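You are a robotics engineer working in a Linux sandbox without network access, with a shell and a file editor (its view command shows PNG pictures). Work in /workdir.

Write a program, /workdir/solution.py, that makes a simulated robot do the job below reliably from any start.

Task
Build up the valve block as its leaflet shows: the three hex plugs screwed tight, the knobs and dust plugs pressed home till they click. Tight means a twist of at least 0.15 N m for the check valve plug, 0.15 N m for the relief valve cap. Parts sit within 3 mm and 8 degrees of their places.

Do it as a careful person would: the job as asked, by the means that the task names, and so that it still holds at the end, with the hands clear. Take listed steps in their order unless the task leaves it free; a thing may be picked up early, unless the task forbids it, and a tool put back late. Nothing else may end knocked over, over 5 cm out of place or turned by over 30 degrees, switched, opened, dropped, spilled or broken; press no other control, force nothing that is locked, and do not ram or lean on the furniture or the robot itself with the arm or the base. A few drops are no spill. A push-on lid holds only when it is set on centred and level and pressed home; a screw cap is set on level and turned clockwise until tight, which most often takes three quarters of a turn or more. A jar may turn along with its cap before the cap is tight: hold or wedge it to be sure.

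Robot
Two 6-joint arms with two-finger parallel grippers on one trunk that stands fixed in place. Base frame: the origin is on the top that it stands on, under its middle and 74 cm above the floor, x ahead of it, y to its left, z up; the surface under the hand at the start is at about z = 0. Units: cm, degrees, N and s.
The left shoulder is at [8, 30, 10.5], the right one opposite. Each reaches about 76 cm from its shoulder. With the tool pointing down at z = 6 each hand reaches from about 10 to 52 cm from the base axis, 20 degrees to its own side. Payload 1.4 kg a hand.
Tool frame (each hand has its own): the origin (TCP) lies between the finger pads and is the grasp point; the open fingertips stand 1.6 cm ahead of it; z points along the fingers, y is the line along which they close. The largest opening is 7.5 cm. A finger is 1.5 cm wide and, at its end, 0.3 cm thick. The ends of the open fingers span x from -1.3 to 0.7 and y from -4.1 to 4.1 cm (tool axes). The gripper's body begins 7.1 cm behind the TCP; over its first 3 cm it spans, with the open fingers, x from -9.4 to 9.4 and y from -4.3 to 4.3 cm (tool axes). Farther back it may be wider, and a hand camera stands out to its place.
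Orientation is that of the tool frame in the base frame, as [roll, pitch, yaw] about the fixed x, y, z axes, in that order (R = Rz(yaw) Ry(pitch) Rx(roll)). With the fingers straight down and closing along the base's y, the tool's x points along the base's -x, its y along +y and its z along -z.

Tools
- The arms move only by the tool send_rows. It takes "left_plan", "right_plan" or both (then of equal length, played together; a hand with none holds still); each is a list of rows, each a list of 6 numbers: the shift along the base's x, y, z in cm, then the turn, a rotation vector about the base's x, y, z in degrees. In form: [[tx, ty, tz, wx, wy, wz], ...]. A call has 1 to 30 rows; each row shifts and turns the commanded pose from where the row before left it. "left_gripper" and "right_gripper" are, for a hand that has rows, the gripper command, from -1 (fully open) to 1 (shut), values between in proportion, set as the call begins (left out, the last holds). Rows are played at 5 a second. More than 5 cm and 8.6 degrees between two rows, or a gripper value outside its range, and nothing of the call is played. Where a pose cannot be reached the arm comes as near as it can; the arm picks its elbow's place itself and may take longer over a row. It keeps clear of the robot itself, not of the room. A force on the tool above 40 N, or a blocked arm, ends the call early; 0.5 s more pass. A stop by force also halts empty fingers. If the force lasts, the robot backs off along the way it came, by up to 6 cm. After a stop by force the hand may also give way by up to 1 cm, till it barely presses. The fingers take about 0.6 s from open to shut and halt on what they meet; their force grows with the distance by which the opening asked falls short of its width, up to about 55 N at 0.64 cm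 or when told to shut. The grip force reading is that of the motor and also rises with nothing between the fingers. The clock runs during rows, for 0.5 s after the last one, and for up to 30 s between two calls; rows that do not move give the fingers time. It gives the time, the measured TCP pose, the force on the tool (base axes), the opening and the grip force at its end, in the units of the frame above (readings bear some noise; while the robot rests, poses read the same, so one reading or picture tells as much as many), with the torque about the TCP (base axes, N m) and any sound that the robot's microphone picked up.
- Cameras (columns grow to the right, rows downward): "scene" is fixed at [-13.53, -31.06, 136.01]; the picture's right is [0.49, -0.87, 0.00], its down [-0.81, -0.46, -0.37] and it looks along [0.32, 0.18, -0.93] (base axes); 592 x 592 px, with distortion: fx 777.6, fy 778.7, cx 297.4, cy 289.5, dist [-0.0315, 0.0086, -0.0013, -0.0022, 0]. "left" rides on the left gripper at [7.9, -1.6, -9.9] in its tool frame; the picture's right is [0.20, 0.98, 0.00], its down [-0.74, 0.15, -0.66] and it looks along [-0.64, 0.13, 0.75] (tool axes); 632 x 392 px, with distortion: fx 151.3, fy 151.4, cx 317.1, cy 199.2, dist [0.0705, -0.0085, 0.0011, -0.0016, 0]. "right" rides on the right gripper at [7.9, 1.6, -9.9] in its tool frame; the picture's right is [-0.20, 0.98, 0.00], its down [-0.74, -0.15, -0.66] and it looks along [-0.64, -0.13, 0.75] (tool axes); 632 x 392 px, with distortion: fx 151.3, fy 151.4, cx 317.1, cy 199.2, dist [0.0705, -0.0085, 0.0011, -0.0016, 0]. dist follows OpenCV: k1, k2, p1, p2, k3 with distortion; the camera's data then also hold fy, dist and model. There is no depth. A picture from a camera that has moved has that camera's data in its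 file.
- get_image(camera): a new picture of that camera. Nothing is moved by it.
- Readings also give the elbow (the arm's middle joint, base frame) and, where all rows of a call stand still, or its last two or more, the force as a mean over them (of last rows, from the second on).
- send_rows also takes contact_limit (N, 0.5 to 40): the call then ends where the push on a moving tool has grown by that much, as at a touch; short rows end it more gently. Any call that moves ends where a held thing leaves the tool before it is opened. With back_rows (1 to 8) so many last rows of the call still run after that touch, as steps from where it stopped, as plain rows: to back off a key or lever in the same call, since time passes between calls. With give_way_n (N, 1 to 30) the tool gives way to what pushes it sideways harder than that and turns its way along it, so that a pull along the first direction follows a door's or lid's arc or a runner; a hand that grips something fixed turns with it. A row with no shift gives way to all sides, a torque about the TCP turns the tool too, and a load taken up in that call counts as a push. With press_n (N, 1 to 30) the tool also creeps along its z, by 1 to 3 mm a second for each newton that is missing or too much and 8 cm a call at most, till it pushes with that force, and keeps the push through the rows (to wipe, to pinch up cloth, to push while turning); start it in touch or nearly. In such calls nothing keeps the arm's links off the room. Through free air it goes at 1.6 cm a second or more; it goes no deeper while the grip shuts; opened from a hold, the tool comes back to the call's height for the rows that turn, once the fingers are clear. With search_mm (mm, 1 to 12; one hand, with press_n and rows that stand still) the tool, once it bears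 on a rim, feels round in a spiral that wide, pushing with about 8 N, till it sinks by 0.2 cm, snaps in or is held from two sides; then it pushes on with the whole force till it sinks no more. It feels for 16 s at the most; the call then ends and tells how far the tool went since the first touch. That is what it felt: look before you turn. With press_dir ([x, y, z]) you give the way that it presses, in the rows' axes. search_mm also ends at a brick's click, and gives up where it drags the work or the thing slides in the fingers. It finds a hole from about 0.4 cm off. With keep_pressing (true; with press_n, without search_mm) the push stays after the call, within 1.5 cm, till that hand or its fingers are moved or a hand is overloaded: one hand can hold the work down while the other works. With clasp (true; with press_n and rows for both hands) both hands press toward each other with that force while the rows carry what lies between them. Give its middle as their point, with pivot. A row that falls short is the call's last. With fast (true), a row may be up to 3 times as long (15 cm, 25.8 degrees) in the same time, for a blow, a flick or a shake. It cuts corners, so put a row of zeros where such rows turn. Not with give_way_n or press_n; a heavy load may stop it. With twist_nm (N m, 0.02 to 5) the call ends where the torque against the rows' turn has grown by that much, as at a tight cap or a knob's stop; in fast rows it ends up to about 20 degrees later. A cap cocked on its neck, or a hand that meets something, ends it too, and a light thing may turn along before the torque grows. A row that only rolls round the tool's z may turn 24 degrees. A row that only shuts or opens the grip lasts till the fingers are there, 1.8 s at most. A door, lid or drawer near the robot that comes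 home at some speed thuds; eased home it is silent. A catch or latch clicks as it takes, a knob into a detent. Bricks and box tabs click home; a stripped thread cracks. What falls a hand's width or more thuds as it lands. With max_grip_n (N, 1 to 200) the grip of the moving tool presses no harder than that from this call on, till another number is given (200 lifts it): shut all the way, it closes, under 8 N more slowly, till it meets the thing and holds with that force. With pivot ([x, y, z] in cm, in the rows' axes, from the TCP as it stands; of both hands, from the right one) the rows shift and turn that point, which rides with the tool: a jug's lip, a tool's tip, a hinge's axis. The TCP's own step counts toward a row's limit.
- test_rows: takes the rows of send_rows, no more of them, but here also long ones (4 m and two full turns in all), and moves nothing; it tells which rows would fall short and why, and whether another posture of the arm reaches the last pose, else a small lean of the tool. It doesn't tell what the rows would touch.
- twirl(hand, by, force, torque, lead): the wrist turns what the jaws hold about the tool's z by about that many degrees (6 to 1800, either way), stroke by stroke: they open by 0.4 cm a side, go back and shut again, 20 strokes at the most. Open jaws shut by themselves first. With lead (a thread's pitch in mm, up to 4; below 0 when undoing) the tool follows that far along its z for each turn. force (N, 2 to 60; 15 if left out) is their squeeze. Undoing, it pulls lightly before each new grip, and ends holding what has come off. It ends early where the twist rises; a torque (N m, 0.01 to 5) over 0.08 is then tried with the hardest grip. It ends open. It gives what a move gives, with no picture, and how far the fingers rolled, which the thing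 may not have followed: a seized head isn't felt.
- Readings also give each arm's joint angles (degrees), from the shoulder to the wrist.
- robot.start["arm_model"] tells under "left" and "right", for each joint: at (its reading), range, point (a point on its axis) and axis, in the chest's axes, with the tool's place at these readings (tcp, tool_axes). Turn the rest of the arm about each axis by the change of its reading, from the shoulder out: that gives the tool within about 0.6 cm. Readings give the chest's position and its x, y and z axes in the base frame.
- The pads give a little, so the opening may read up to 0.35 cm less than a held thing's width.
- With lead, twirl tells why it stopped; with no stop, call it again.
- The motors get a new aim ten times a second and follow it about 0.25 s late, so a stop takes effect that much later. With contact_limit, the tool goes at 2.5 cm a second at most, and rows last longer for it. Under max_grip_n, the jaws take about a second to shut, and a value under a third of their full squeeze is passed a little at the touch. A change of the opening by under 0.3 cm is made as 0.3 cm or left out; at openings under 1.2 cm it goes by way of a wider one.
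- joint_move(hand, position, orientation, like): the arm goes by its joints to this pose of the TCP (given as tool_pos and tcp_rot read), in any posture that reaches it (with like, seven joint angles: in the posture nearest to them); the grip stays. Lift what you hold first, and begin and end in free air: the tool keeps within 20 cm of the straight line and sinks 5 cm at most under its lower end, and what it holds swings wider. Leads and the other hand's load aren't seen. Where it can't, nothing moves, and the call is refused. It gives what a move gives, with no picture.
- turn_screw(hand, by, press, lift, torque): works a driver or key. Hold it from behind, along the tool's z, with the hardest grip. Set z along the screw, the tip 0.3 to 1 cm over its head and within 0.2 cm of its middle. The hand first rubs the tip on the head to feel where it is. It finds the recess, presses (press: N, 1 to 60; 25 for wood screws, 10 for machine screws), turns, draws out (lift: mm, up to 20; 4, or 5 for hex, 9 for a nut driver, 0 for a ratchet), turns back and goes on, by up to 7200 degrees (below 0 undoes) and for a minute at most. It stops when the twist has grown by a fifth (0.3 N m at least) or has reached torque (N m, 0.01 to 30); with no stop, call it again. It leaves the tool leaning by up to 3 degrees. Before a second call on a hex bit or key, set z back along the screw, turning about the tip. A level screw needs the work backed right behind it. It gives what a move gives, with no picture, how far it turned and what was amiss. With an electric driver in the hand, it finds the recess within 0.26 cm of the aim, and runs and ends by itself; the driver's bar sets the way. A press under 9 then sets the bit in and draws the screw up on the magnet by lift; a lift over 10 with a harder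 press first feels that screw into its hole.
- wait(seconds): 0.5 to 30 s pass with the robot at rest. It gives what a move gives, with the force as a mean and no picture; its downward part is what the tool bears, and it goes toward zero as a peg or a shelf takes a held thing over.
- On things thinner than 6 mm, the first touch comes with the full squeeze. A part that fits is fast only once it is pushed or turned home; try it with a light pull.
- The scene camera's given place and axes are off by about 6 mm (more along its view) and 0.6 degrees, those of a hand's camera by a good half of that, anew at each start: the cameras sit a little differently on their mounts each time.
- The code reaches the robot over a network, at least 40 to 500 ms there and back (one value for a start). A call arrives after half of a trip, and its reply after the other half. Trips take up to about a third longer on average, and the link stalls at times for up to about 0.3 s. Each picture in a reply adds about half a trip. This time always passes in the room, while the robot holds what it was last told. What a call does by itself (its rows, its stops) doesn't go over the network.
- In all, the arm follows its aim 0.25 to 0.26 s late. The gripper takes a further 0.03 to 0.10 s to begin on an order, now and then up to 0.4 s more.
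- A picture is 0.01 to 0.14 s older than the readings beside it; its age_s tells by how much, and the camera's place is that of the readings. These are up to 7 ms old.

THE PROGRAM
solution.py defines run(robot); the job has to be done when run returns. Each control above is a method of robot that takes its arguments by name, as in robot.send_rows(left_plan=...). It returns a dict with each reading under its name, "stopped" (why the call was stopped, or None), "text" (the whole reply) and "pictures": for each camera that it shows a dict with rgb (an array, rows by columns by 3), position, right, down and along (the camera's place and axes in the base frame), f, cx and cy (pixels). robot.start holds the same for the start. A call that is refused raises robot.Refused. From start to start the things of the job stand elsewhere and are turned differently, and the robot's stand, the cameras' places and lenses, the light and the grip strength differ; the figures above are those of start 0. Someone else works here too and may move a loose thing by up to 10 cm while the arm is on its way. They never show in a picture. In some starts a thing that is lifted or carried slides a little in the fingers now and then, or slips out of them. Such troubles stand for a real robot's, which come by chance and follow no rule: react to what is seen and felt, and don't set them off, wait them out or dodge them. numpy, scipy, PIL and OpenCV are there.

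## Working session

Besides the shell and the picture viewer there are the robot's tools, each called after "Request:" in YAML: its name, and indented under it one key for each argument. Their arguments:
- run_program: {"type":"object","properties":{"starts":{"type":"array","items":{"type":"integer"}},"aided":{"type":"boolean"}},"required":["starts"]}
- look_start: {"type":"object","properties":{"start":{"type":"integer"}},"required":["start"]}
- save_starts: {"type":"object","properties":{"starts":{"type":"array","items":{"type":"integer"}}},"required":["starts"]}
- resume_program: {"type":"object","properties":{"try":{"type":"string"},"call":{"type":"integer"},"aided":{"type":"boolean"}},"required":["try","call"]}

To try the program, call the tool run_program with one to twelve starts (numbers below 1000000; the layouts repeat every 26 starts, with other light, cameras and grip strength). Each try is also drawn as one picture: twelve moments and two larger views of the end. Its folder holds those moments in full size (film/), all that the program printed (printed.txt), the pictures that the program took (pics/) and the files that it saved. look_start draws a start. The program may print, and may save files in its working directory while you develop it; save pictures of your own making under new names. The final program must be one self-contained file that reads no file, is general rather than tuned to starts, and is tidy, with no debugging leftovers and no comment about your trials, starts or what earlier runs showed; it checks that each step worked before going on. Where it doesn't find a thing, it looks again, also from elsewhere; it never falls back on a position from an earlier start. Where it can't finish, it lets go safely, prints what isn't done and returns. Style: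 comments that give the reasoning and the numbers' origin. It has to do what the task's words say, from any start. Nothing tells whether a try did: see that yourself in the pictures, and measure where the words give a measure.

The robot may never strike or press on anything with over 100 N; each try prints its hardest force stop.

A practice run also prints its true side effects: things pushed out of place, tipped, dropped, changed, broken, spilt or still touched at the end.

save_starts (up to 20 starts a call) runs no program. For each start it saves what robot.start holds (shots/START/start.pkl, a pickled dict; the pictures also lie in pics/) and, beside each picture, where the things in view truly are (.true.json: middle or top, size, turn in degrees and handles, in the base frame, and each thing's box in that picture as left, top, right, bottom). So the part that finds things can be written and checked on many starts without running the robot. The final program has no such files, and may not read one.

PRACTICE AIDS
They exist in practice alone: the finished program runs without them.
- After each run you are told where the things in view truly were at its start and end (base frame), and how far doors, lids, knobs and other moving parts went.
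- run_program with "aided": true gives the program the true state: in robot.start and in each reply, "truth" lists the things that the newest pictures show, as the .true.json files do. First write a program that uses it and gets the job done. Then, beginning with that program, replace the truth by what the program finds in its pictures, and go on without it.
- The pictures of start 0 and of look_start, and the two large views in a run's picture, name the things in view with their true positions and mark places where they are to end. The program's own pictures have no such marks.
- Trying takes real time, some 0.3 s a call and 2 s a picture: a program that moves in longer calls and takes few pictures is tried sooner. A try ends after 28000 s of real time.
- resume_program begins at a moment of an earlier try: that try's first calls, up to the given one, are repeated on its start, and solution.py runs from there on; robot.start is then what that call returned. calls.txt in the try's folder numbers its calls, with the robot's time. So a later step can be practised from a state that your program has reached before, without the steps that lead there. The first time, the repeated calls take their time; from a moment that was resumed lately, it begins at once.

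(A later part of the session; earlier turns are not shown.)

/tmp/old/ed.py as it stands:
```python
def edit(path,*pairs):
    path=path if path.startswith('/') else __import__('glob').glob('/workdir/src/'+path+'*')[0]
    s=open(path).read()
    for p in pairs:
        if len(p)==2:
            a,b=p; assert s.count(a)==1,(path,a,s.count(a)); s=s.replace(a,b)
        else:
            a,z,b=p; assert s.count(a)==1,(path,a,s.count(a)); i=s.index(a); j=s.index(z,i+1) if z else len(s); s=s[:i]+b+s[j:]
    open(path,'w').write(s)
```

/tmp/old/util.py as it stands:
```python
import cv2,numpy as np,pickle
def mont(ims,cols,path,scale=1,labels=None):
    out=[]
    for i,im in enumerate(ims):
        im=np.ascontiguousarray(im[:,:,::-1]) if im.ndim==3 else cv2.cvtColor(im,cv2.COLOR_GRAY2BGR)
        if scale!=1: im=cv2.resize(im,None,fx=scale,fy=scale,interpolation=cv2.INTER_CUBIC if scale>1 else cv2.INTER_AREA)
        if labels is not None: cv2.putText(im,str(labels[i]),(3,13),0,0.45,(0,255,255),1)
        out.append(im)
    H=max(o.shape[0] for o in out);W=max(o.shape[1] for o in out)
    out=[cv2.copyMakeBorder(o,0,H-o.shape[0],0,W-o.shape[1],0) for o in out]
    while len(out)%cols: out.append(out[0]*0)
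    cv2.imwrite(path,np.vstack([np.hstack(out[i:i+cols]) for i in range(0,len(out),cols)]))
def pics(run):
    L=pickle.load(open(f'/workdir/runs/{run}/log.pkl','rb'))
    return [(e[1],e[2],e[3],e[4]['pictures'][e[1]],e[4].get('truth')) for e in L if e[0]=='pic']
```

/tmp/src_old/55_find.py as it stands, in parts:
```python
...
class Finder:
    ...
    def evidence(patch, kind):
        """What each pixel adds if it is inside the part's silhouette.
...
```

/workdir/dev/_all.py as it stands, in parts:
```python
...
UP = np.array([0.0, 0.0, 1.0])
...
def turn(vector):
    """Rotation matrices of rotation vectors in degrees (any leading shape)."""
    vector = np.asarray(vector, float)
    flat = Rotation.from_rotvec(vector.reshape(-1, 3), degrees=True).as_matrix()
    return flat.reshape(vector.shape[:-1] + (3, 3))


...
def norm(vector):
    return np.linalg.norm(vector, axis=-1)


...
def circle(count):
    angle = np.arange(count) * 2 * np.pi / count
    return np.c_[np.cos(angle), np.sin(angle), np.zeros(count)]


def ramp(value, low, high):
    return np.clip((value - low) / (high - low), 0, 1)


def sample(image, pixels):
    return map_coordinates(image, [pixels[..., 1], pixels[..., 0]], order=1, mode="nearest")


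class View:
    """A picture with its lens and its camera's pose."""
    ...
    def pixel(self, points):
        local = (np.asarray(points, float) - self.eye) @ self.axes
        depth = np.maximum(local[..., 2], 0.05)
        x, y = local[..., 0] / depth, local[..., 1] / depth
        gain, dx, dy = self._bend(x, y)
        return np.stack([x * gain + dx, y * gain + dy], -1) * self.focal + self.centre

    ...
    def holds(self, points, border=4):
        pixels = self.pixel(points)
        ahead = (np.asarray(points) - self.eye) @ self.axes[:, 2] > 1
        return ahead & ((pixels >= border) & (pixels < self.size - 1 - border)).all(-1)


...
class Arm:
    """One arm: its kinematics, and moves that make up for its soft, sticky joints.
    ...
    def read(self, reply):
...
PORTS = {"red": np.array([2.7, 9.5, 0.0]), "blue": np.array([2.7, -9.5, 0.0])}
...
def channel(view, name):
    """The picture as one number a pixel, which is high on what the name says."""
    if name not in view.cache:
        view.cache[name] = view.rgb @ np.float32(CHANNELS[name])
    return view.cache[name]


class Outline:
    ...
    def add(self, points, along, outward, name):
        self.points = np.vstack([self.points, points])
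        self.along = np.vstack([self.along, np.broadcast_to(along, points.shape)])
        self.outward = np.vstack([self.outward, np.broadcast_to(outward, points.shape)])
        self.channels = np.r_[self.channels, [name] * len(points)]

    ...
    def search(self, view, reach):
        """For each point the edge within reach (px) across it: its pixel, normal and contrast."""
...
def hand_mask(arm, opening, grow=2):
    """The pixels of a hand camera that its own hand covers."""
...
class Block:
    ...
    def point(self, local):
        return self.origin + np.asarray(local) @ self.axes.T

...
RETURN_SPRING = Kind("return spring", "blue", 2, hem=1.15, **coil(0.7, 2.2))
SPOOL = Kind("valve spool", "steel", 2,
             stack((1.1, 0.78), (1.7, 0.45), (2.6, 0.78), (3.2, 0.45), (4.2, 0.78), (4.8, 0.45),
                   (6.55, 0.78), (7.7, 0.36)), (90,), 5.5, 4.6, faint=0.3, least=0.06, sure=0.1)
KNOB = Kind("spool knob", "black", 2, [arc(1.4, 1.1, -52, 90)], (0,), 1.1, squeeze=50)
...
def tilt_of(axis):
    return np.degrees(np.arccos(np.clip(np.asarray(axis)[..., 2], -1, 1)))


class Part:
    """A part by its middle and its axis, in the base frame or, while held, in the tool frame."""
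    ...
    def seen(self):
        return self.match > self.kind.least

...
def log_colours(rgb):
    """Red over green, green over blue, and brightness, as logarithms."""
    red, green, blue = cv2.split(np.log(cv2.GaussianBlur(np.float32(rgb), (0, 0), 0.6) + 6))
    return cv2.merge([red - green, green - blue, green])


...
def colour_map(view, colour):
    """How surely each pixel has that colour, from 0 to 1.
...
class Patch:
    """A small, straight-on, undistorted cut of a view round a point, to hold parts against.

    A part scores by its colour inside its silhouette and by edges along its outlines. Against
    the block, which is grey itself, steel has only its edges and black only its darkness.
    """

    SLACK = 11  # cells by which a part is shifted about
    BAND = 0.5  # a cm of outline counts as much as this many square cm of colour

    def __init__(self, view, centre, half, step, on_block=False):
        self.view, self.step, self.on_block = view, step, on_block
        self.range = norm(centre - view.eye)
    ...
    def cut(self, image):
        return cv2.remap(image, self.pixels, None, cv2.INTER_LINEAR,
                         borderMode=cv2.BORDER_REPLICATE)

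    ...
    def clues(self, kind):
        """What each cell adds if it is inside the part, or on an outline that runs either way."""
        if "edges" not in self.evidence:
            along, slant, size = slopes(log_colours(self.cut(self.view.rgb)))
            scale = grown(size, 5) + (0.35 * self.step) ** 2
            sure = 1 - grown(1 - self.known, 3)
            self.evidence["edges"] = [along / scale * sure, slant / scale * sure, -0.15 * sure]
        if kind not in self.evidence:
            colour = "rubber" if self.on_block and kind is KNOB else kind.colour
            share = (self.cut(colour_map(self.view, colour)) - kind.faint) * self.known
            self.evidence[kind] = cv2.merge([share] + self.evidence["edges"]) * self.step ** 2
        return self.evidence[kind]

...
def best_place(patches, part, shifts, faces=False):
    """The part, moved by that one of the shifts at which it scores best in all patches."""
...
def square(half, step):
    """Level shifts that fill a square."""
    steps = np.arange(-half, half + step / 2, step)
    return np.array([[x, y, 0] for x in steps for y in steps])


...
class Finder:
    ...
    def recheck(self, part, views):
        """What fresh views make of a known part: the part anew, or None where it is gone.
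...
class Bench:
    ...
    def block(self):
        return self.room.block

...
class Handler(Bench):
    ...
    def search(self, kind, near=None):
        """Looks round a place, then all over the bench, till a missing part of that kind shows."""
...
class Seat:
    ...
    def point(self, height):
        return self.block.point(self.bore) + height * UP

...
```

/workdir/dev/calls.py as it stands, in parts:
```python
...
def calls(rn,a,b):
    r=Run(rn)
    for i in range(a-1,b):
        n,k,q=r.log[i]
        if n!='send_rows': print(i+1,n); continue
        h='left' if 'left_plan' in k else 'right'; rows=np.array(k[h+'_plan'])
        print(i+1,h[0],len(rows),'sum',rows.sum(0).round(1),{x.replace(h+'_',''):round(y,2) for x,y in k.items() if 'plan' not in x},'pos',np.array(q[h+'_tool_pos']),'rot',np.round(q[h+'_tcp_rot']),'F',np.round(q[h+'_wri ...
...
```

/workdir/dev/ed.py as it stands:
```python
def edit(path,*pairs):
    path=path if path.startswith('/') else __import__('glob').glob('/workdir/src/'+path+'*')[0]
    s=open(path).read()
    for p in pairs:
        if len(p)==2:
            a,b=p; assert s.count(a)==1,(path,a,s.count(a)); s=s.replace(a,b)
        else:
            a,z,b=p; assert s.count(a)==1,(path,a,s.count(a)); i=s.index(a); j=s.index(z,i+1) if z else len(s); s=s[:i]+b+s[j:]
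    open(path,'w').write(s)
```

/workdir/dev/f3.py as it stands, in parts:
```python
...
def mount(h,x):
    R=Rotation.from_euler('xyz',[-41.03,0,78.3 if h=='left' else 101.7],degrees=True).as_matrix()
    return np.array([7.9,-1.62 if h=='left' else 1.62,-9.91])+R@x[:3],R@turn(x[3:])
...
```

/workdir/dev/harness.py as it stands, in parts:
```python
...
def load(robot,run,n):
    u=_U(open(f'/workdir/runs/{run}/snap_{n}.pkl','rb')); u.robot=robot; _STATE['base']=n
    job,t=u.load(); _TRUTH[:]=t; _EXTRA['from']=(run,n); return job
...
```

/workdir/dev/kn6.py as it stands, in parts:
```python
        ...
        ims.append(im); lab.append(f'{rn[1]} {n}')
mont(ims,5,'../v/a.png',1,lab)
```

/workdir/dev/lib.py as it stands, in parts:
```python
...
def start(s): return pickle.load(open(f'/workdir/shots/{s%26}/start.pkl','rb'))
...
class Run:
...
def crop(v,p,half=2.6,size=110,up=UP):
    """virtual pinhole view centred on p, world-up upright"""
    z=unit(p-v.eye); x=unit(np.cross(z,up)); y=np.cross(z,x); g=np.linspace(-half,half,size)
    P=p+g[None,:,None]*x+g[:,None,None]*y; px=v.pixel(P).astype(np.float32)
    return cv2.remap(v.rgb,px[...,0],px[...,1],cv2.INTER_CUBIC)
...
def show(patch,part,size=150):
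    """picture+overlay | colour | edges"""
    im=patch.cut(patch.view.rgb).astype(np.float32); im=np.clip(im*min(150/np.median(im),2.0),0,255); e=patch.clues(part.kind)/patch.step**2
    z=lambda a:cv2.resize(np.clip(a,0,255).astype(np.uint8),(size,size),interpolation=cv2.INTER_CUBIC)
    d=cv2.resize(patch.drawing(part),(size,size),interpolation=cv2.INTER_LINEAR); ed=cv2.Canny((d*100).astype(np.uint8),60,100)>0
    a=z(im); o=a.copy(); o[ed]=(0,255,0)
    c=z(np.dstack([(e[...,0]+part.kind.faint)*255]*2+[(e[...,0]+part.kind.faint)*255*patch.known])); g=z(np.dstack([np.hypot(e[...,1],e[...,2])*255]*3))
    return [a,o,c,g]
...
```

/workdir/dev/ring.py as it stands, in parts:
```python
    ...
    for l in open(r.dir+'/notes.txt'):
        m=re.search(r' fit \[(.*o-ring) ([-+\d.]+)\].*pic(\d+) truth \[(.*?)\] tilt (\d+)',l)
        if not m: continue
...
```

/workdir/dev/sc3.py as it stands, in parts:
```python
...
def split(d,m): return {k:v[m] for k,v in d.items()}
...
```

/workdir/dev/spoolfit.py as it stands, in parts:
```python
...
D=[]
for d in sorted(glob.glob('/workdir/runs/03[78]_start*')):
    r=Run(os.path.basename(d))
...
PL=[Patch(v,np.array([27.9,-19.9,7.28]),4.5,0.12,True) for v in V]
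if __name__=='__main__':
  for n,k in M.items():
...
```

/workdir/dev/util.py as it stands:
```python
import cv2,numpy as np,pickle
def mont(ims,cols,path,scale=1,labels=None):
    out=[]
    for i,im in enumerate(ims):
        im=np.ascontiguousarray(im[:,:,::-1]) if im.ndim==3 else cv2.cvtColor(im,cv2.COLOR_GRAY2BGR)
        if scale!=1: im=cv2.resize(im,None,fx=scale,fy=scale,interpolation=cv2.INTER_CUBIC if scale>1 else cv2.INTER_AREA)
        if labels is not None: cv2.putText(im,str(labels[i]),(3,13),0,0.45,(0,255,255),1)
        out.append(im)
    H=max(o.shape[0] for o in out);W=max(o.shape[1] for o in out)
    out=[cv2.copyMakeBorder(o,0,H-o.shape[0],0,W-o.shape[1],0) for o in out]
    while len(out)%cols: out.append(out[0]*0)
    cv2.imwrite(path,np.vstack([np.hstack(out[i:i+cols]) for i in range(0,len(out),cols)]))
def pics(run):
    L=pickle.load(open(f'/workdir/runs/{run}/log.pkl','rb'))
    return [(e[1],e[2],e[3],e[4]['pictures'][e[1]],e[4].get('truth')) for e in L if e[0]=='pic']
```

```bash
cd /workdir/dev; export OMP_NUM_THREADS=1; cat > fr.py <<'P'
"""helpers for runs of the final build (no log): pictures by call number, fitted to the block"""
from lib import *
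import json
class FRun:
    def __init__(s,run,st):
        s.dir=f'/workdir/runs/{run:03d}_start{st}'; s.start=start(st)
        s.pics=sorted((int(f.split('_')[0]),f.split('_')[1][:-4]) for f in os.listdir(s.dir+'/pics') if f.endswith('.png') and not f.startswith('000'))
        s.calls=[l.split() for l in open(s.dir+'/calls.txt')]
        s.arms={h:Arm(s,h) for h in('left','right')}
    def view(s,n):
        h=dict(s.pics)[n]; p=json.load(open(f'{s.dir}/pics/{n:03d}_{h}.json'))
        p['rgb']=np.ascontiguousarray(cv2.imread(f'{s.dir}/pics/{n:03d}_{h}.png')[:,:,::-1]); v=View(p); v.arm=s.arms[h]; v.number=n
        return v
P
python - <<'P'
from fr import *
r=FRun(39,314); print(len(r.pics),r.pics[:5],r.pics[-5:]); 
g=[c for c in r.calls if c[3]=='get_image']; print(len(g),g[:3],g[-3:])
P
```

```text
516 [(2, 'left'), (4, 'left'), (7, 'left'), (9, 'right'), (12, 'right')] [(1869, 'right'), (1871, 'right'), (1878, 'right'), (1881, 'right'), (1963, 'right')]
516 [['2', '2.1', 's', 'get_image'], ['4', '4.8', 's', 'get_image'], ['6', '7.4', 's', 'get_image']] [['1798', '4625.1', 's', 'get_image'], ['1801', '4629.8', 's', 'get_image'], ['1882', '4771.2', 's', 'get_image']]
```

```bash
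cd /workdir/dev; export OMP_NUM_THREADS=1; grep -c "recheck.*knob.* 7\.[0-9]*\]" ../runs/03[78]_start*/notes.txt | grep -v ":0"; cat > k7.py <<'P'
from lib import *
import _all
def cases(rn,lim=8):
    out=[]
    for l in open(f'/workdir/runs/{rn[0]:03d}_start{rn[1]}/notes.txt'):
        m=re.search(r'\[(\d+) p.*recheck <spool knob \[([^\]]*)\] t(\d+).*?> ((?:pic\d+ )+)-> <spool knob \[([^\]]*)\]',l)
        if m and float(m[2].split()[2])>7: out.append((int(m[1]),np.array(m[5].split(),float),[int(x[3:]) for x in m[4].split()]))
    return out[:lim]
ims=[];lab=[]
for rn in [(36,212),(38,31),(37,282),(37,265),(37,268)]:
    if not os.path.exists(f'/workdir/runs/{rn[0]:03d}_start{rn[1]}'): continue
    C=cases(rn,5)
    if not C: continue
    r=Run(rn); seen=set()
    for call,c,P in C:
        for n in P:
            if n in seen: continue
            seen.add(n); v=r.view(n,False); v.hidden=hand_mask(v.arm,v.opening); res=[]
            for ob in (False,True):
                p=Patch(v,c,2.2,0.12,ob); p.known*=1-p.cut(np.float32(v.hidden)); f=best_place([p],Part(KNOB,c),square(1.0,.07)); res.append(f'{f.match:.2f} {norm(f.centre-c):.1f}')
                if len(seen)<4: ims.append(show(p,f,100)); lab.append(f'{n} {ob} {f.match:.2f}')
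            print(rn,n,res)
mont(ims,4,'../v/a.png',1,lab)
P
python k7.py
```

```text
../runs/037_start265/notes.txt:2
../runs/037_start268/notes.txt:6
../runs/037_start282/notes.txt:3
../runs/038_start273/notes.txt:60
../runs/038_start288/notes.txt:2
../runs/038_start31/notes.txt:3
(36, 212) 121 ['0.45 0.7', '0.30 0.7']
(36, 212) 122 ['0.50 0.6', '0.10 0.6']
(36, 212) 123 ['0.44 0.5', '-0.25 0.6']
(36, 212) 124 ['0.46 0.7', '0.29 0.7']
(36, 212) 128 ['0.53 0.1', '0.35 0.1']
(36, 212) 129 ['0.34 0.4', '-0.26 0.3']
(36, 212) 130 ['0.67 0.1', '0.36 0.1']
(38, 31) 154 ['0.39 1.0', '0.22 1.0']
(38, 31) 155 ['0.54 0.2', '-0.18 0.2']
(38, 31) 156 ['0.56 0.4', '-0.09 0.5']
(38, 31) 157 ['0.47 0.1', '-0.05 0.1']
(38, 31) 158 ['0.51 0.2', '0.36 0.2']
(37, 282) 117 ['0.71 0.5', '0.68 0.4']
(37, 282) 118 ['0.61 0.2', '-0.03 0.1']
(37, 282) 119 ['0.58 0.3', '0.20 0.3']
(37, 282) 120 ['0.51 0.2', '-0.06 0.4']
(37, 282) 121 ['0.75 0.5', '0.72 0.4']
(37, 265) 164 ['0.55 0.5', '0.34 0.5']
(37, 265) 165 ['0.25 0.8', '-0.28 0.6']
(37, 265) 166 ['0.37 0.8', '0.10 0.7']
(37, 265) 167 ['0.63 0.4', '0.02 0.4']
(37, 265) 168 ['0.64 0.2', '0.39 0.2']
(37, 268) 133 ['0.96 0.1', '0.86 0.1']
(37, 268) 134 ['0.44 1.0', '-0.26 0.9']
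(37, 268) 135 ['0.65 0.2', '0.06 0.2']
(37, 268) 136 ['0.17 0.9', '-0.07 1.5']
(37, 268) 137 ['0.76 0.8', '0.73 0.7']
(37, 268) 141 ['0.42 0.1', '-0.02 0.1']
(37, 268) 142 ['0.39 0.2', '-0.04 0.1']
(37, 268) 143 ['0.49 0.2', '-0.20 0.2']
(37, 268) 144 ['0.52 0.2', '-0.12 0.2']Traceback (most recent call last):
  File "/workdir/dev/k7.py", line 23, in <module>
    mont(ims,4,'../v/a.png',1,lab)
    ~~~~^^^^^^^^^^^^^^^^^^^^^^^^^^
  File "/workdir/dev/util.py", line 5, in mont
    im=np.ascontiguousarray(im[:,:,::-1]) if im.ndim==3 else cv2.cvtColor(im,cv2.COLOR_GRAY2BGR)
                                             ^^^^^^^
AttributeError: 'list' object has no attribute 'ndim'
```

```bash
cd /workdir/dev; export OMP_NUM_THREADS=1; cat > k8.py <<'P'
from lib import *
import _all
exec(open('k7.py').read().split('ims=[]')[0])
def newclues(p,lo,hi):
    p.on_block=False; p.evidence={}; p.clues(KNOB)
    light=log_colours(p.cut(p.view.rgb))[...,2]
    col=p.cut(colour_map(p.view,'black'))*ramp(np.percentile(light,90)-light,lo,hi)
    p.evidence[KNOB]=cv2.merge([np.float32((col-KNOB.faint)*p.known)]+p.evidence['edges'])*p.step**2
R=[];ims=[];lab=[]
for rn in [(36,212),(38,31),(37,282),(37,265),(37,268),(38,288)]:
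    r=Run(rn); seen=set()
    for call,c,P in cases(rn,6):
        for n in P:
            if n in seen: continue
            seen.add(n); v=r.view(n,False); v.hidden=hand_mask(v.arm,v.opening); res=[]
            port=min(r.block.point(list(PORTS.values())),key=lambda q:norm(q-c)); c0=port+UP*1.0
            for cc in (c0,r.block.point([0,0,1.2])*0+port+[-2.6,-np.sign(port[1]-r.block.origin[1])*0.0,1.2]):
              for mode in (None,(.2,.5),(.4,.8)):
                p=Patch(v,cc,2.2,0.12); p.known*=1-p.cut(np.float32(v.hidden))
                if mode: newclues(p,*mode)
                f=best_place([p],Part(KNOB,cc),square(1.0,.07)); res+=[f.match,norm((f.centre-cc)[:2])]
                if cc is c0 and mode==(.2,.5) and len(R)%3==0: ims+=list(show(p,f,100))[:2]; lab+=[f'{n} {f.match:.2f}','']
            R.append(res)
R=np.array(R); print(len(R)); print('mean',R.mean(0)); print('min',R.min(0)); print('p10',np.percentile(R,10,axis=0)); print('max',R.max(0))
mont(ims,8,'../v/a.png',1,lab)
P
python k8.py
```

```text
38
mean [ 0.52  0.46  0.52  0.44  0.5   0.45  0.29  1.1  -0.14  1.24 -0.19  1.26]
min [ 0.23  0.03  0.16  0.03  0.14  0.03 -0.26  0.37 -0.51  1.   -0.52  1.  ]
p10 [ 0.36  0.12  0.36  0.12  0.35  0.11 -0.11  0.56 -0.41  1.03 -0.46  1.03]
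max [0.98 1.46 0.98 1.06 0.98 1.46 0.59 1.46 0.27 1.46 0.16 1.46]
```

```bash
cd /workdir/dev; export OMP_NUM_THREADS=1; python - <<'P'
from fr import *
for st in (316,319):
    r=FRun(39,st); print(st,len(r.pics),len(r.calls)); print(sorted(os.listdir(r.dir+'/film')))
    # picture numbers vs calls
    g=[(int(c[0]),float(c[1])) for c in r.calls if c[3]=='get_image']
    print([(p[0],p[1][0],c[0],int(c[1])) for p,c in zip(r.pics,g)][::12])
P
```

```text
316 632 2137
['00_0s.png', '01_87s.png', '02_220s.png', '03_516s.png', '04_878s.png', '05_1207s.png', '06_1655s.png', '07_2259s.png', '08_2923s.png', '09_3601s.png', '10_4207s.png', '11_4814s.png']
[(2, 'l', 2, 1), (34, 'r', 28, 41), (69, 'r', 55, 104), (136, 'r', 112, 229), (224, 'r', 192, 346), (284, 'r', 248, 434), (344, 'r', 304, 526), (504, 'r', 455, 855), (774, 'r', 715, 1422), (842, 'r', 782, 1532), (926, 'r', 864, 1693), (1040, 'r', 976, 1916), (1065, 'r', 1000, 1967), (1093, 'l', 1027, 2036), (1118, 'r', 1052, 2096), (1144, 'r', 1077, 2144), (1169, 'r', 1102, 2208), (1212, 'r', 1144, 2311), (1260, 'r', 1191, 2394), (1291, 'r', 1222, 2476), (1337, 'r', 1267, 2579), (1363, 'r', 1292, 2636), (1389, 'l', 1318, 2704), (1419, 'r', 1347, 2775), (1445, 'r', 1373, 2836), (1471, 'r', 1399, 2900), (1497, 'r', 1424, 2958), (1526, 'r', 1453, 3033), (1554, 'l', 1480, 3110), (1579, 'r', 1505, 3169), (1609, 'r', 1534, 3249), (1635, 'r', 1560, 3317), (1661, 'r', 1586, 3391), (1688, 'r', 1612, 3447), (1712, 'r', 1636, 3498), (1741, 'r', 1665, 3584), (1767, 'r', 1690, 3642), (1795, 'l', 1718, 3732), (1821, 'r', 1743, 3793), (1846, 'r', 1768, 3852), (1874, 'r', 1796, 3915), (1898, 'r', 1820, 3981), (1924, 'r', 1845, 4041), (1950, 'r', 1871, 4117), (1974, 'r', 1895, 4173), (2000, 'r', 1920, 4230), (2029, 'r', 1949, 4295), (2055, 'r',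 1975, 4370), (2087, 'r', 2006, 4452), (2113, 'r', 2032, 4529), (2144, 'r', 2063, 4617), (2172, 'l', 2090, 4682), (2197, 'r', 2115, 4745)]
319 290 953
['00_0s.png', '01_54s.png', '02_94s.png', '03_199s.png', '04_314s.png', '05_443s.png', '06_693s.png', '07_903s.png', '08_1115s.png', '09_1387s.png', '10_1620s.png', '11_1986s.png']
[(2, 'l', 2, 1), (38, 'r', 30, 57), (72, 'r', 56, 113), (131, 'l', 106, 242), (218, 'l', 185, 377), (297, 'r', 259, 493), (343, 'l', 303, 574), (382, 'r', 339, 652), (429, 'l', 384, 738), (464, 'l', 418, 802), (492, 'r', 444, 856), (518, 'l', 469, 928), (543, 'l', 493, 985), (570, 'l', 519, 1052), (625, 'r', 572, 1156), (686, 'l', 631, 1249), (724, 'l', 668, 1326), (752, 'l', 695, 1400), (807, 'l', 749, 1498), (835, 'r', 776, 1566), (885, 'l', 825, 1684), (910, 'l', 849, 1741), (937, 'r', 875, 1804), (973, 'l', 911, 1886), (1000, 'l', 937, 1963)]
```

```bash
cd /workdir/dev; export OMP_NUM_THREADS=1; python - <<'P'
from ed import edit
edit('40',('''            colour = "rubber" if self.on_block and kind is KNOB else kind.colour
            share = (self.cut(colour_map(self.view, colour)) - kind.faint) * self.known
''','''            share = self.cut(colour_map(self.view, kind.colour))
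            if self.on_block and kind is KNOB:
                light = log_colours(self.cut(self.view.rgb))[..., 2]
                share *= ramp(np.percentile(light, 90) - light, 0.2, 0.5)
            share = (share - kind.faint) * self.known
'''),("steel has only its edges and black only its darkness.","steel has only its edges, and a knob must be darker than it."))
from fr import *
r=FRun(39,316); g={p[0]:(int(c[0]),float(c[1])) for p,c in zip(r.pics,[c for c in r.calls if c[3]=='get_image'])}
N=[n for n,h in r.pics if 735<=n<=1042]
print(len(N))
ims=[cv2.resize(r.view(n).rgb[40:260,187:447],None,fx=.62,fy=.62,interpolation=cv2.INTER_AREA) for n in N]
mont(ims,8,'../v/a.png',1,[f'{n}{dict(r.pics)[n][0]} {g[n][1]:.0f}' for n in N])
P
```

```text
41
```

View /workdir/v/a.png

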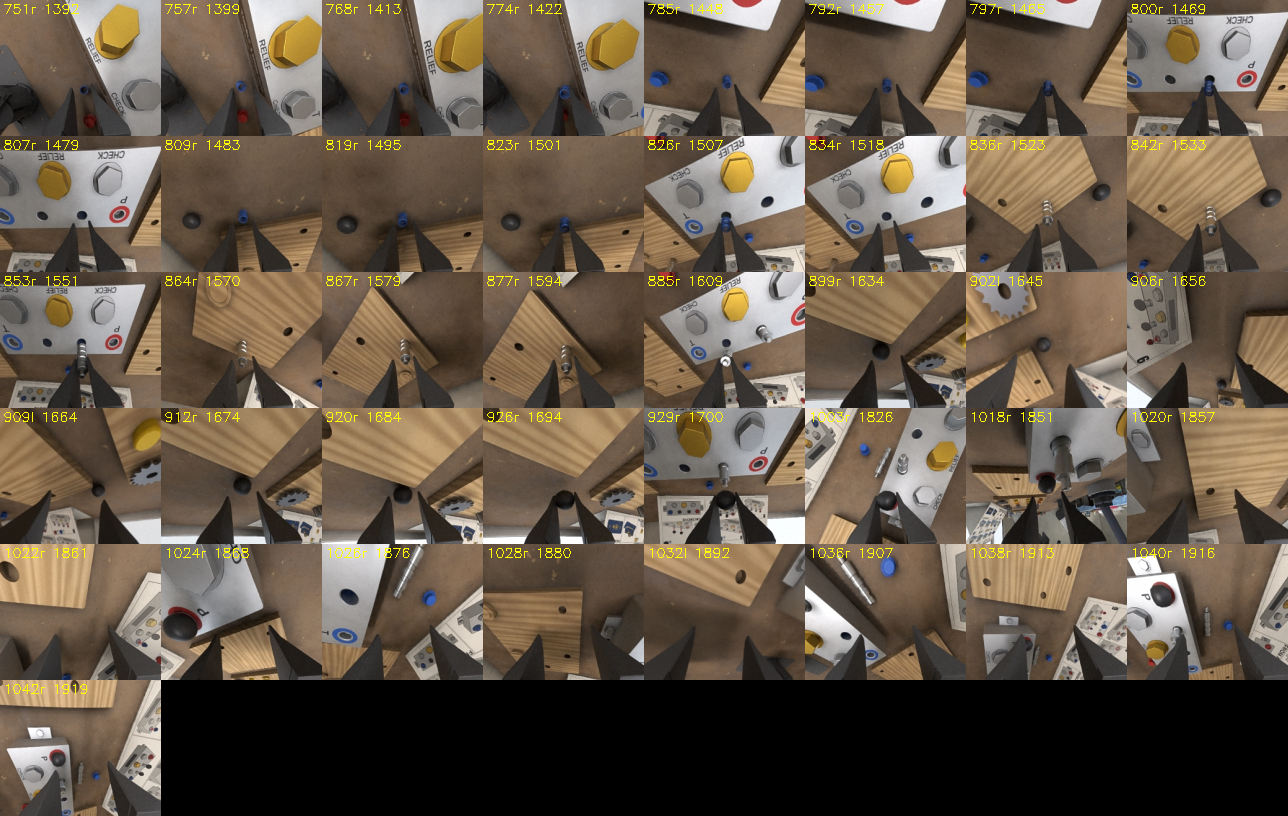

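```bash
cd /workdir/dev; export OMP_NUM_THREADS=1; python - <<'P'
from fr import *
r=FRun(39,316); N=[842,853,864,867,877,885]; ims=[]
for n in N:
    v=r.view(n); a=v.arm; ax=v.axes@a.given_axes.T; p=v.eye-ax@a.nominal_eye
    print(n,p.round(1),'tool z',ax[:,2].round(2),'tool x',ax[:,0].round(2),'tilt',tilt_of(-ax[:,2]).round())
    ims.append(cv2.resize(v.rgb[110:260,247:387],None,fx=3,fy=3,interpolation=cv2.INTER_CUBIC))
mont(ims,3,'../v/a.png',1,[str(n) for n in N])
g={p[0]:int(c[0]) for p,c in zip(r.pics,[c for c in r.calls if c[3]=='get_image'])}
print([' '.join([c[0],c[1],c[3][:4]]) for c in r.calls[g[853]-1:g[899]]])
P
```

```text
842 [39.4 -4.3  7.8] tool z [-0.03  0.01 -1.  ] tool x [-0.86  0.52  0.03] tilt 2.0
853 [ 28.7 -26.9  13.8] tool z [-0.01  0.03 -1.  ] tool x [-0.99 -0.16  0.  ] tilt 2.0
864 [ 40.  -56.2   9.3] tool z [ 0.02  0.02 -1.  ] tool x [-0.78 -0.63 -0.03] tilt 2.0
867 [ 40.6 -55.9   9.7] tool z [ 0.01  0.02 -1.  ] tool x [0.52 0.86 0.02] tilt 1.0
877 [ 40.7 -56.    7.8] tool z [ 0.01  0.03 -1.  ] tool x [0.52 0.85 0.03] tilt 2.0
885 [ 28.6 -33.4  14. ] tool z [-0.01  0.03 -1.  ] tool x [-0.98  0.2   0.01] tilt 2.0
['793 1550.9 get_', '794 1552.2 send', '795 1553.6 send', '796 1555.0 send', '797 1556.8 send', '798 1558.4 send', '799 1560.0 send', '800 1561.6 send', '801 1563.8 send', '802 1570.1 send', '803 1570.2 get_', '804 1577.6 send', '805 1578.6 send', '806 1578.7 get_', '807 1581.1 send', '808 1583.0 send', '809 1584.2 send', '810 1585.3 send', '811 1586.6 send', '812 1588.0 send', '813 1589.8 send', '814 1591.8 send', '815 1593.4 send', '816 1593.5 get_', '817 1595.2 send', '818 1596.6 send', '819 1598.0 send', '820 1600.8 send', '821 1602.8 send', '822 1607.5 send', '823 1609.1 send', '824 1609.2 get_', '825 1610.5 send', '826 1612.2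 send', '827 1613.8 send', '828 1615.2 send', '829 1616.6 send', '830 1618.0 send', '831 1619.4 send', '832 1621.2 send', '833 1623.0 send', '834 1625.0 send', '835 1626.4 send', '836 1628.6 send', '837 1633.9 send', '838 1634.0 get_']
```

View /workdir/v/a.png

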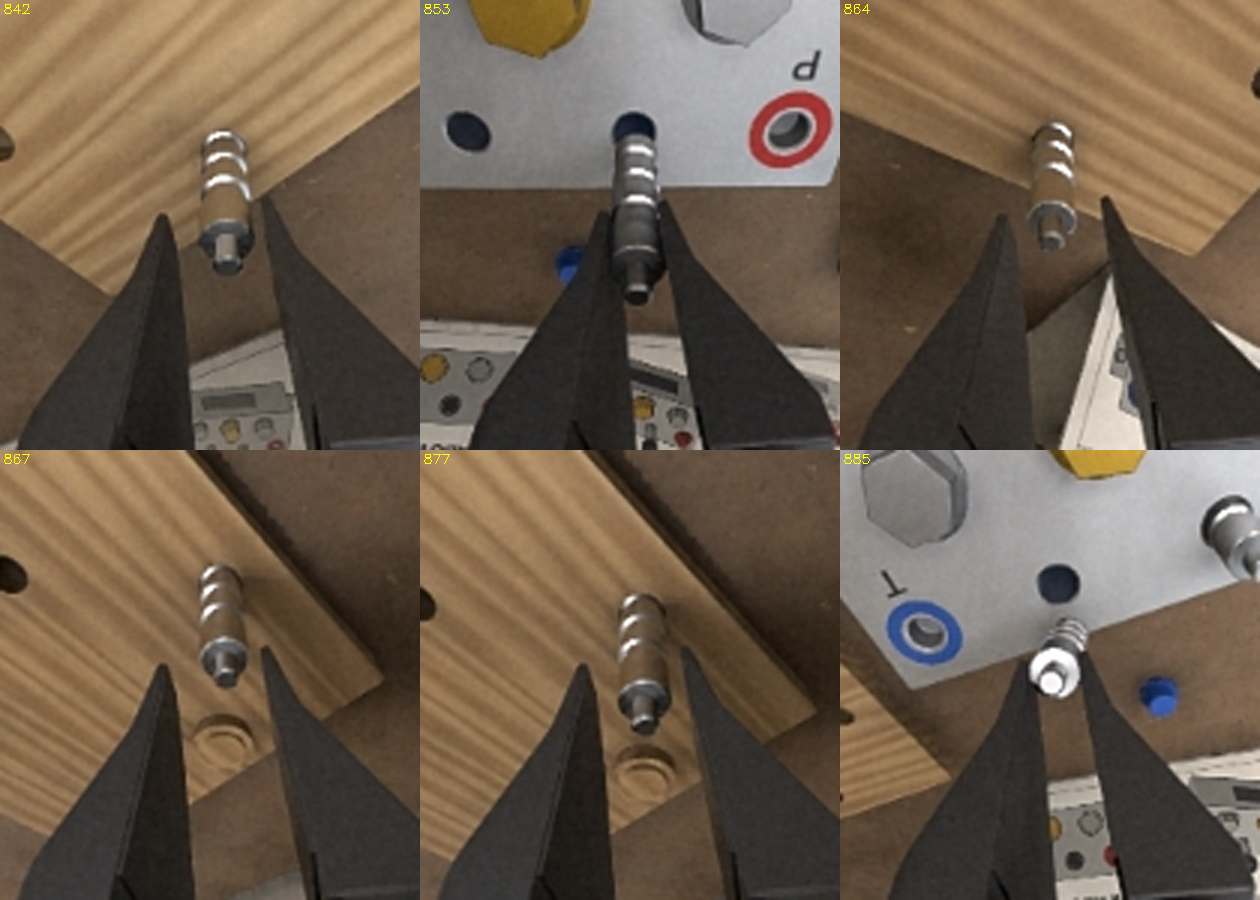

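```bash
cd /workdir/dev; export OMP_NUM_THREADS=1; python - <<'P'
from fr import *
r=FRun(39,319); ims=[];lab=[]; c=np.array([22.8,37.0,2.8])
g={p[0]:(int(c[0]),float(c[1])) for p,c in zip(r.pics,[c for c in r.calls if c[3]=='get_image'])}
for n,h in r.pics:
    v=r.view(n)
    if v.holds(c,20) and norm(v.eye-c)<20 and (n<700):
        ims.append(crop(v,c,4.2,140)); lab.append(f'{n}{h[0]} {g[n][1]:.0f}')
print(len(ims)); mont(ims[:45],9,'../v/a.png',1,lab[:45])
P
```

```text
46
```

View /workdir/v/a.png

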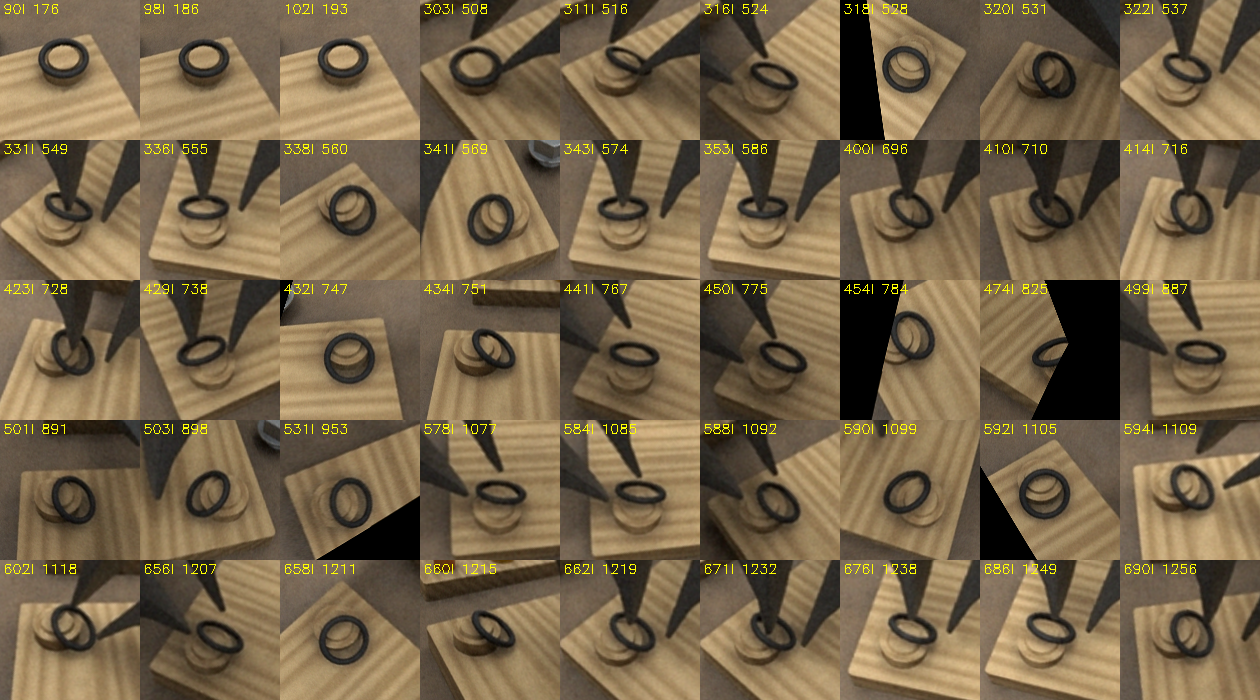

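```bash
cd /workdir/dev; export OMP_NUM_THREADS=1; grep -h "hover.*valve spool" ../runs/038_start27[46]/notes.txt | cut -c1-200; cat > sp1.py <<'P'
from fr import *
import _all
def hovers(runs):
    for d in runs:
        L=[l for l in open(d+'/notes.txt') if 'hover' in l and 'valve spool' in l and '-> |' in l]
        if not L: continue
        r=Run(os.path.basename(d))
        for l in L:
            n=int(re.search(r'pic(\d+)',l)[1]); side=float(re.search(r'spool ([+-][\d.]+)',l)[1])
            v=r.view(n,False); v.hidden=hand_mask(v.arm,v.opening,1)
            ax=v.axes@(v.arm.given_axes@turn(v.arm.mount[3:])).T; p=v.eye-ax@(v.arm.nominal_eye+v.arm.given_axes@v.arm.mount[:3])
            yield r.name,n,v,p,ax,Part(SPOOL,r.block.point([2.7,side,1.2+3.85])),l[l.find('truth'):].strip()
def fit(v,p,ax,exp,ob):
    patch=Patch(v,exp.centre,4.6,0.1,ob); patch.known*=1-patch.cut(np.float32(v.hidden))
    pinch=p+1.15*ax[:,2]; out=[]
    sh=np.array([[x,y,z] for x in np.linspace(-.4,.4,9) for y in (-.1,0,.1) for z in (-.3,0,.3)])@ax.T
    for t in range(-40,41,10):
        R=turn(t*ax[:,1])
        for s in (0,0.8,1.6,2.4):
            f=best_place([patch],Part(SPOOL,pinch+R@(exp.centre-s*exp.axis-pinch),R@exp.axis),sh); out.append((f.gain,f.match,t,s))
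    return out
if __name__=='__main__':
    D=[]
    for name,n,v,p,ax,exp,tr in hovers(sorted(glob.glob('/workdir/runs/03[78]_start*'))):
        D.append((name,n,v,p,ax,exp,tr))
    r=FRun(39,316)
    for n in (853,885):
        v=r.view(n); v.arm.tint=np.array([0.3,0.25]); v.hidden=hand_mask(v.arm,1.52,2); ax=v.axes@v.arm.given_axes.T; p=v.eye-ax@v.arm.nominal_eye
        D.append(('316',n,v,p,ax,Part(SPOOL,p+2.5*ax[:,2],-ax[:,2]),''))
    for name,n,v,p,ax,exp,tr in D:
        s=''
        for ob in (True,False):
            o=fit(v,p,ax,exp,ob); e=[x for x in o if x[2:]==(0,0)][0]; b=max(o)
            s+=f' | exp {e[0]:.1f}/{e[1]:.2f} best {b[0]:.1f}/{b[1]:.2f} t{b[2]} s{b[3]}'
        print(name[-7:],n,s,tr[18:45])
P
python sp1.py
```

```text
[834 p122 1687s]   hover left [valve spool +3.3] ->  | pic122 w 1.5 truth-belief(tool) [ 0.06 -0.16  0.04] tilt 1 local [ 0.04 -0.12 -0.07]
[868 p125 1742s]   hover right [valve spool -3.3] ->  | pic125 w 1.53 truth-belief(tool) [ 0.07  0.13 -0.04] tilt 1 local [-0.02  0.03 -0.04]
[840 p121 1889s]   hover left [valve spool +3.3] ->  | pic121 w 1.52 truth-belief(tool) [-0.06  0.05 -0.06] tilt 1 local [0.08 0.04 0.03]
[865 p124 1938s]   hover right [valve spool -3.3] ->  | pic124 w 1.52 truth-belief(tool) [-0.08 -0.01  0.06] tilt 1 local [-0.03  0.1  -0.06]
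316 853  | exp 0.4/0.11 best 0.7/0.17 t0 s1.6 | exp 1.6/0.32 best 1.8/0.22 t40 s0 
316 885  | exp -0.4/-0.12 best 0.3/0.18 t-20 s1.6 | exp 0.1/0.02 best 1.8/0.18 t40 s1.6 
```

```bash
cd /workdir/dev; export OMP_NUM_THREADS=1; sed -i "s/and '-> |' in l\]/and 'truth' in l]/" sp1.py; python sp1.py | cut -c1-140
```

```text
tart265 136  | exp 0.5/0.12 best 0.7/0.16 t0 s2.4 | exp 1.6/0.28 best 2.2/0.23 t40 s0.8  [ 0.08 -0.26 -0.06] tilt 1
tart265 139  | exp 0.3/0.07 best 0.4/0.09 t0 s1.6 | exp 1.6/0.27 best 2.4/0.24 t40 s0.8  [ 0.32 -0.07  0.04] tilt 1
tart268 112  | exp -0.1/-0.01 best 0.4/0.08 t10 s0.8 | exp 0.1/0.02 best 1.4/0.16 t40 s2.4  [ 0.07 -0.21 -0.14] tilt 2
tart268 115  | exp 0.4/0.09 best 0.5/0.13 t0 s2.4 | exp 1.6/0.28 best 1.6/0.28 t0 s0  [ 0.16  0.09 -0.02] tilt 1
tart279 110  | exp 0.4/0.10 best 0.6/0.14 t0 s2.4 | exp 1.5/0.26 best 2.4/0.25 t40 s0.8  [-0.01 -0.26 -0.01] tilt 1
tart279 113  | exp 0.2/0.03 best 0.2/0.05 t0 s2.4 | exp 0.9/0.13 best 1.3/0.12 t40 s0.8  [ 0.05  0.13 -0.04] tilt 1
tart280 108  | exp 0.5/0.11 best 0.6/0.10 t10 s0.8 | exp 0.8/0.13 best 1.3/0.13 t40 s1.6  [-0.07 -0.25 -0.02] tilt 1
tart280 111  | exp 0.2/0.06 best 0.4/0.09 t10 s0.8 | exp 1.4/0.24 best 1.8/0.20 t40 s0.8  [ 0.01  0.15 -0.03] tilt 1
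tart281 105  | exp 0.5/0.09 best 0.5/0.10 t0 s1.6 | exp 1.3/0.20 best 1.6/0.15 t40 s2.4  [ 0.31 -0.18 -0.09] tilt 1
tart281 108  | exp 0.3/0.08 best 0.6/0.14 t0 s2.4 | exp 1.6/0.27 best 1.6/0.27 t0 s0  [ 0.02  0.18 -0.07] tilt 1
tart282 107  | exp 0.4/0.08 best 0.5/0.09 t10 s0.8 | exp 0.7/0.11 best 1.4/0.14 t30 s1.6  [ 0.02 -0.17 -0.13] tilt 1
tart282 110  | exp 0.3/0.08 best 0.4/0.09 t10 s0.8 | exp 1.7/0.29 best 1.7/0.29 t0 s0  [ 0.13  0.08 -0.04] tilt 1
tart283 126  | exp 0.6/0.14 best 0.6/0.14 t0 s0 | exp 1.7/0.30 best 1.9/0.19 t40 s0.8  [ 0.06 -0.14 -0.01] tilt 1
tart283 129  | exp 0.2/0.04 best 0.2/0.04 t10 s0.8 | exp 1.2/0.22 best 2.0/0.22 t40 s0.8  [ 0.06  0.09 -0.06] tilt 1
tart284 126  | exp -0.4/-0.10 best 0.1/0.03 t0 s2.4 | exp 0.3/0.05 best 0.6/0.11 t0 s2.4  [-0.33 -0.23  0.08] tilt 2
tart284 129  | exp 0.1/0.04 best 0.6/0.13 t10 s0.8 | exp 1.0/0.17 best 1.3/0.15 t40 s0.8  [-0.13  0.31  0.  ] tilt 2
tart285 112  | exp 0.4/0.09 best 0.4/0.09 t0 s1.6 | exp 1.2/0.19 best 1.9/0.18 t40 s2.4  [ 0.13 -0.22  0.02] tilt 1
tart285 115  | exp 0.4/0.09 best 0.5/0.11 t10 s0.8 | exp 1.4/0.24 best 1.4/0.25 t0 s1.6  [ 0.05 -0.13 -0.05] tilt 1
start27 126  | exp 0.0/0.00 best 0.3/0.06 t0 s2.4 | exp 1.0/0.15 best 1.8/0.18 t40 s0.8  [0.05 0.06 0.04] tilt 1 lo
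tart273 104  | exp -0.3/-0.06 best 0.2/0.05 t10 s0 | exp 0.1/0.01 best 0.8/0.14 t10 s0  [ 0.58  0.02 -1.3 ] tilt 2
tart273 120  | exp 0.2/0.05 best 0.7/0.16 t10 s0 | exp 1.3/0.23 best 1.7/0.29 t0 s1.6  [ 0.11 -0.   -0.33] tilt 1
tart274 122  | exp 0.5/0.12 best 0.6/0.13 t0 s1.6 | exp 1.7/0.29 best 2.8/0.28 t40 s0.8  [ 0.06 -0.16  0.04] tilt 1
tart274 125  | exp -0.2/-0.05 best 0.1/0.02 t0 s2.4 | exp 0.8/0.13 best 1.7/0.17 t40 s0.8  [ 0.07  0.13 -0.04] tilt 1
tart276 121  | exp 0.4/0.09 best 0.4/0.09 t0 s0 | exp 1.3/0.23 best 2.2/0.23 t40 s0.8  [-0.06  0.05 -0.06] tilt 1
tart276 124  | exp 0.2/0.06 best 0.3/0.07 t10 s0.8 | exp 1.1/0.21 best 1.2/0.22 t0 s2.4  [-0.08 -0.01  0.06] tilt 1
tart286 128  | exp -0.2/-0.04 best 0.0/0.00 t0 s2.4 | exp 1.0/0.18 best 1.2/0.15 t40 s0  [-0.03 -0.3  -0.07] tilt 1
tart286 131  | exp 0.6/0.14 best 0.6/0.14 t0 s0 | exp 1.9/0.32 best 2.3/0.23 t40 s0.8  [ 0.16 -0.1  -0.07] tilt 1
tart288 108  | exp 0.5/0.10 best 0.7/0.13 t0 s1.6 | exp 1.3/0.22 best 1.6/0.15 t40 s2.4  [ 0.23 -0.34 -0.05] tilt 1
tart288 111  | exp 0.1/0.02 best 0.3/0.07 t0 s2.4 | exp 0.9/0.16 best 1.5/0.17 t40 s0.8  [0.16 0.2  0.12] tilt 1 lo
tart289 106  | exp 0.4/0.09 best 0.6/0.12 t0 s1.6 | exp 1.2/0.20 best 1.9/0.18 t40 s2.4  [ 0.11 -0.14 -0.06] tilt 1
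tart289 109  | exp 0.2/0.05 best 0.5/0.13 t0 s2.4 | exp 1.3/0.22 best 2.1/0.21 t40 s0.8  [-0.04  0.1  -0.04] tilt 1
tart303 141  | exp 0.6/0.14 best 0.6/0.14 t0 s0 | exp 1.7/0.30 best 2.6/0.27 t40 s0.8  [ 0.36 -0.3   0.01] tilt 2
tart303 144  | exp 0.3/0.07 best 0.3/0.07 t0 s0 | exp 1.7/0.31 best 2.4/0.26 t40 s0.8  [ 0.29  0.29 -0.1 ] tilt 1
start31 117  | exp 0.2/0.04 best 0.3/0.06 t0 s1.6 | exp 1.3/0.22 best 2.1/0.22 t40 s0.8  [-0.06 -0.13 -0.01] tilt 2
start31 120  | exp 0.6/0.15 best 0.7/0.17 t0 s1.6 | exp 1.9/0.34 best 2.4/0.25 t40 s0.8  [ 0.15 -0.08 -0.05] tilt 0
316 853  | exp 0.4/0.11 best 0.7/0.17 t0 s1.6 | exp 1.6/0.32 best 1.8/0.22 t40 s0 
316 885  | exp -0.4/-0.12 best 0.3/0.18 t-20 s1.6 | exp 0.1/0.02 best 1.8/0.18 t40 s1.6 
```

```bash
cd /workdir/dev; export OMP_NUM_THREADS=1; cat > sp2.py <<'P'
from fr import *
R={True:[],False:[]}; ims=[];lab=[]
for d in sorted(glob.glob('/workdir/runs/03[78]_start*')):
    if d.endswith('273'): continue
    L=open(d+'/notes.txt').read().splitlines(); r=Run(os.path.basename(d))
    done={}
    for l in L:
        m=re.search(r'\[(\d+) p(\d+).*lower \w+ \[valve spool ([+-][\d.]+)\] -> None',l)
        if m: done[float(m[3])]=int(m[2])
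    for l in L:
        m=re.search(r'hover \w+ \[(valve spool|spool knob|return spring) ([+-][\d.]+)\].*pic(\d+)',l)
        if not m: continue
        n=int(m[3]); v=r.view(n,False); hid=hand_mask(v.arm,v.opening)
        f,agree,share=r.block.fit(v,hid)
        if agree>=40 and share>.4: v=f
        for side in (3.3,-3.3):
            filled=n>done.get(side,1e9); own=side==float(m[2])
            if own and not filled: continue
            if m[1]=='spool knob' and float(m[2])<0 and side>0: continue
            b=r.block.point([2.7,side,0]); light=channel(v,'light')
            inner=sample(light,v.pixel(b+np.vstack([k*circle(12) for k in (.15,.35,.55)])))
            outer=sample(light,v.pixel(b+1.3*circle(24)))
            o=np.percentile(outer,70)
            R[filled].append((np.median(inner)/o,np.percentile(inner,80)/o,inner.mean()/o))
            if filled and own and len(ims)<16 or not filled and len(ims)<16 and len(R[False])%4==0: ims.append(crop(v,b,2.5,130)); lab.append(f'{R[filled][-1][1]:.2f}')
for k in R:
    a=np.array(R[k]); print(k,len(a),'min',a.min(0),'p5',np.percentile(a,5,axis=0),'med',np.median(a,0),'max',a.max(0))
mont(ims,8,'../v/a.png',1,lab)
P
python sp2.py
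```

```text
True 69 min [0.4  0.48 0.42] p5 [0.51 0.63 0.54] med [0.72 0.82 0.71] max [0.97 1.22 1.02]
False 51 min [0.09 0.12 0.09] p5 [0.17 0.21 0.19] med [0.28 0.3  0.29] max [0.61 0.87 0.61]
```

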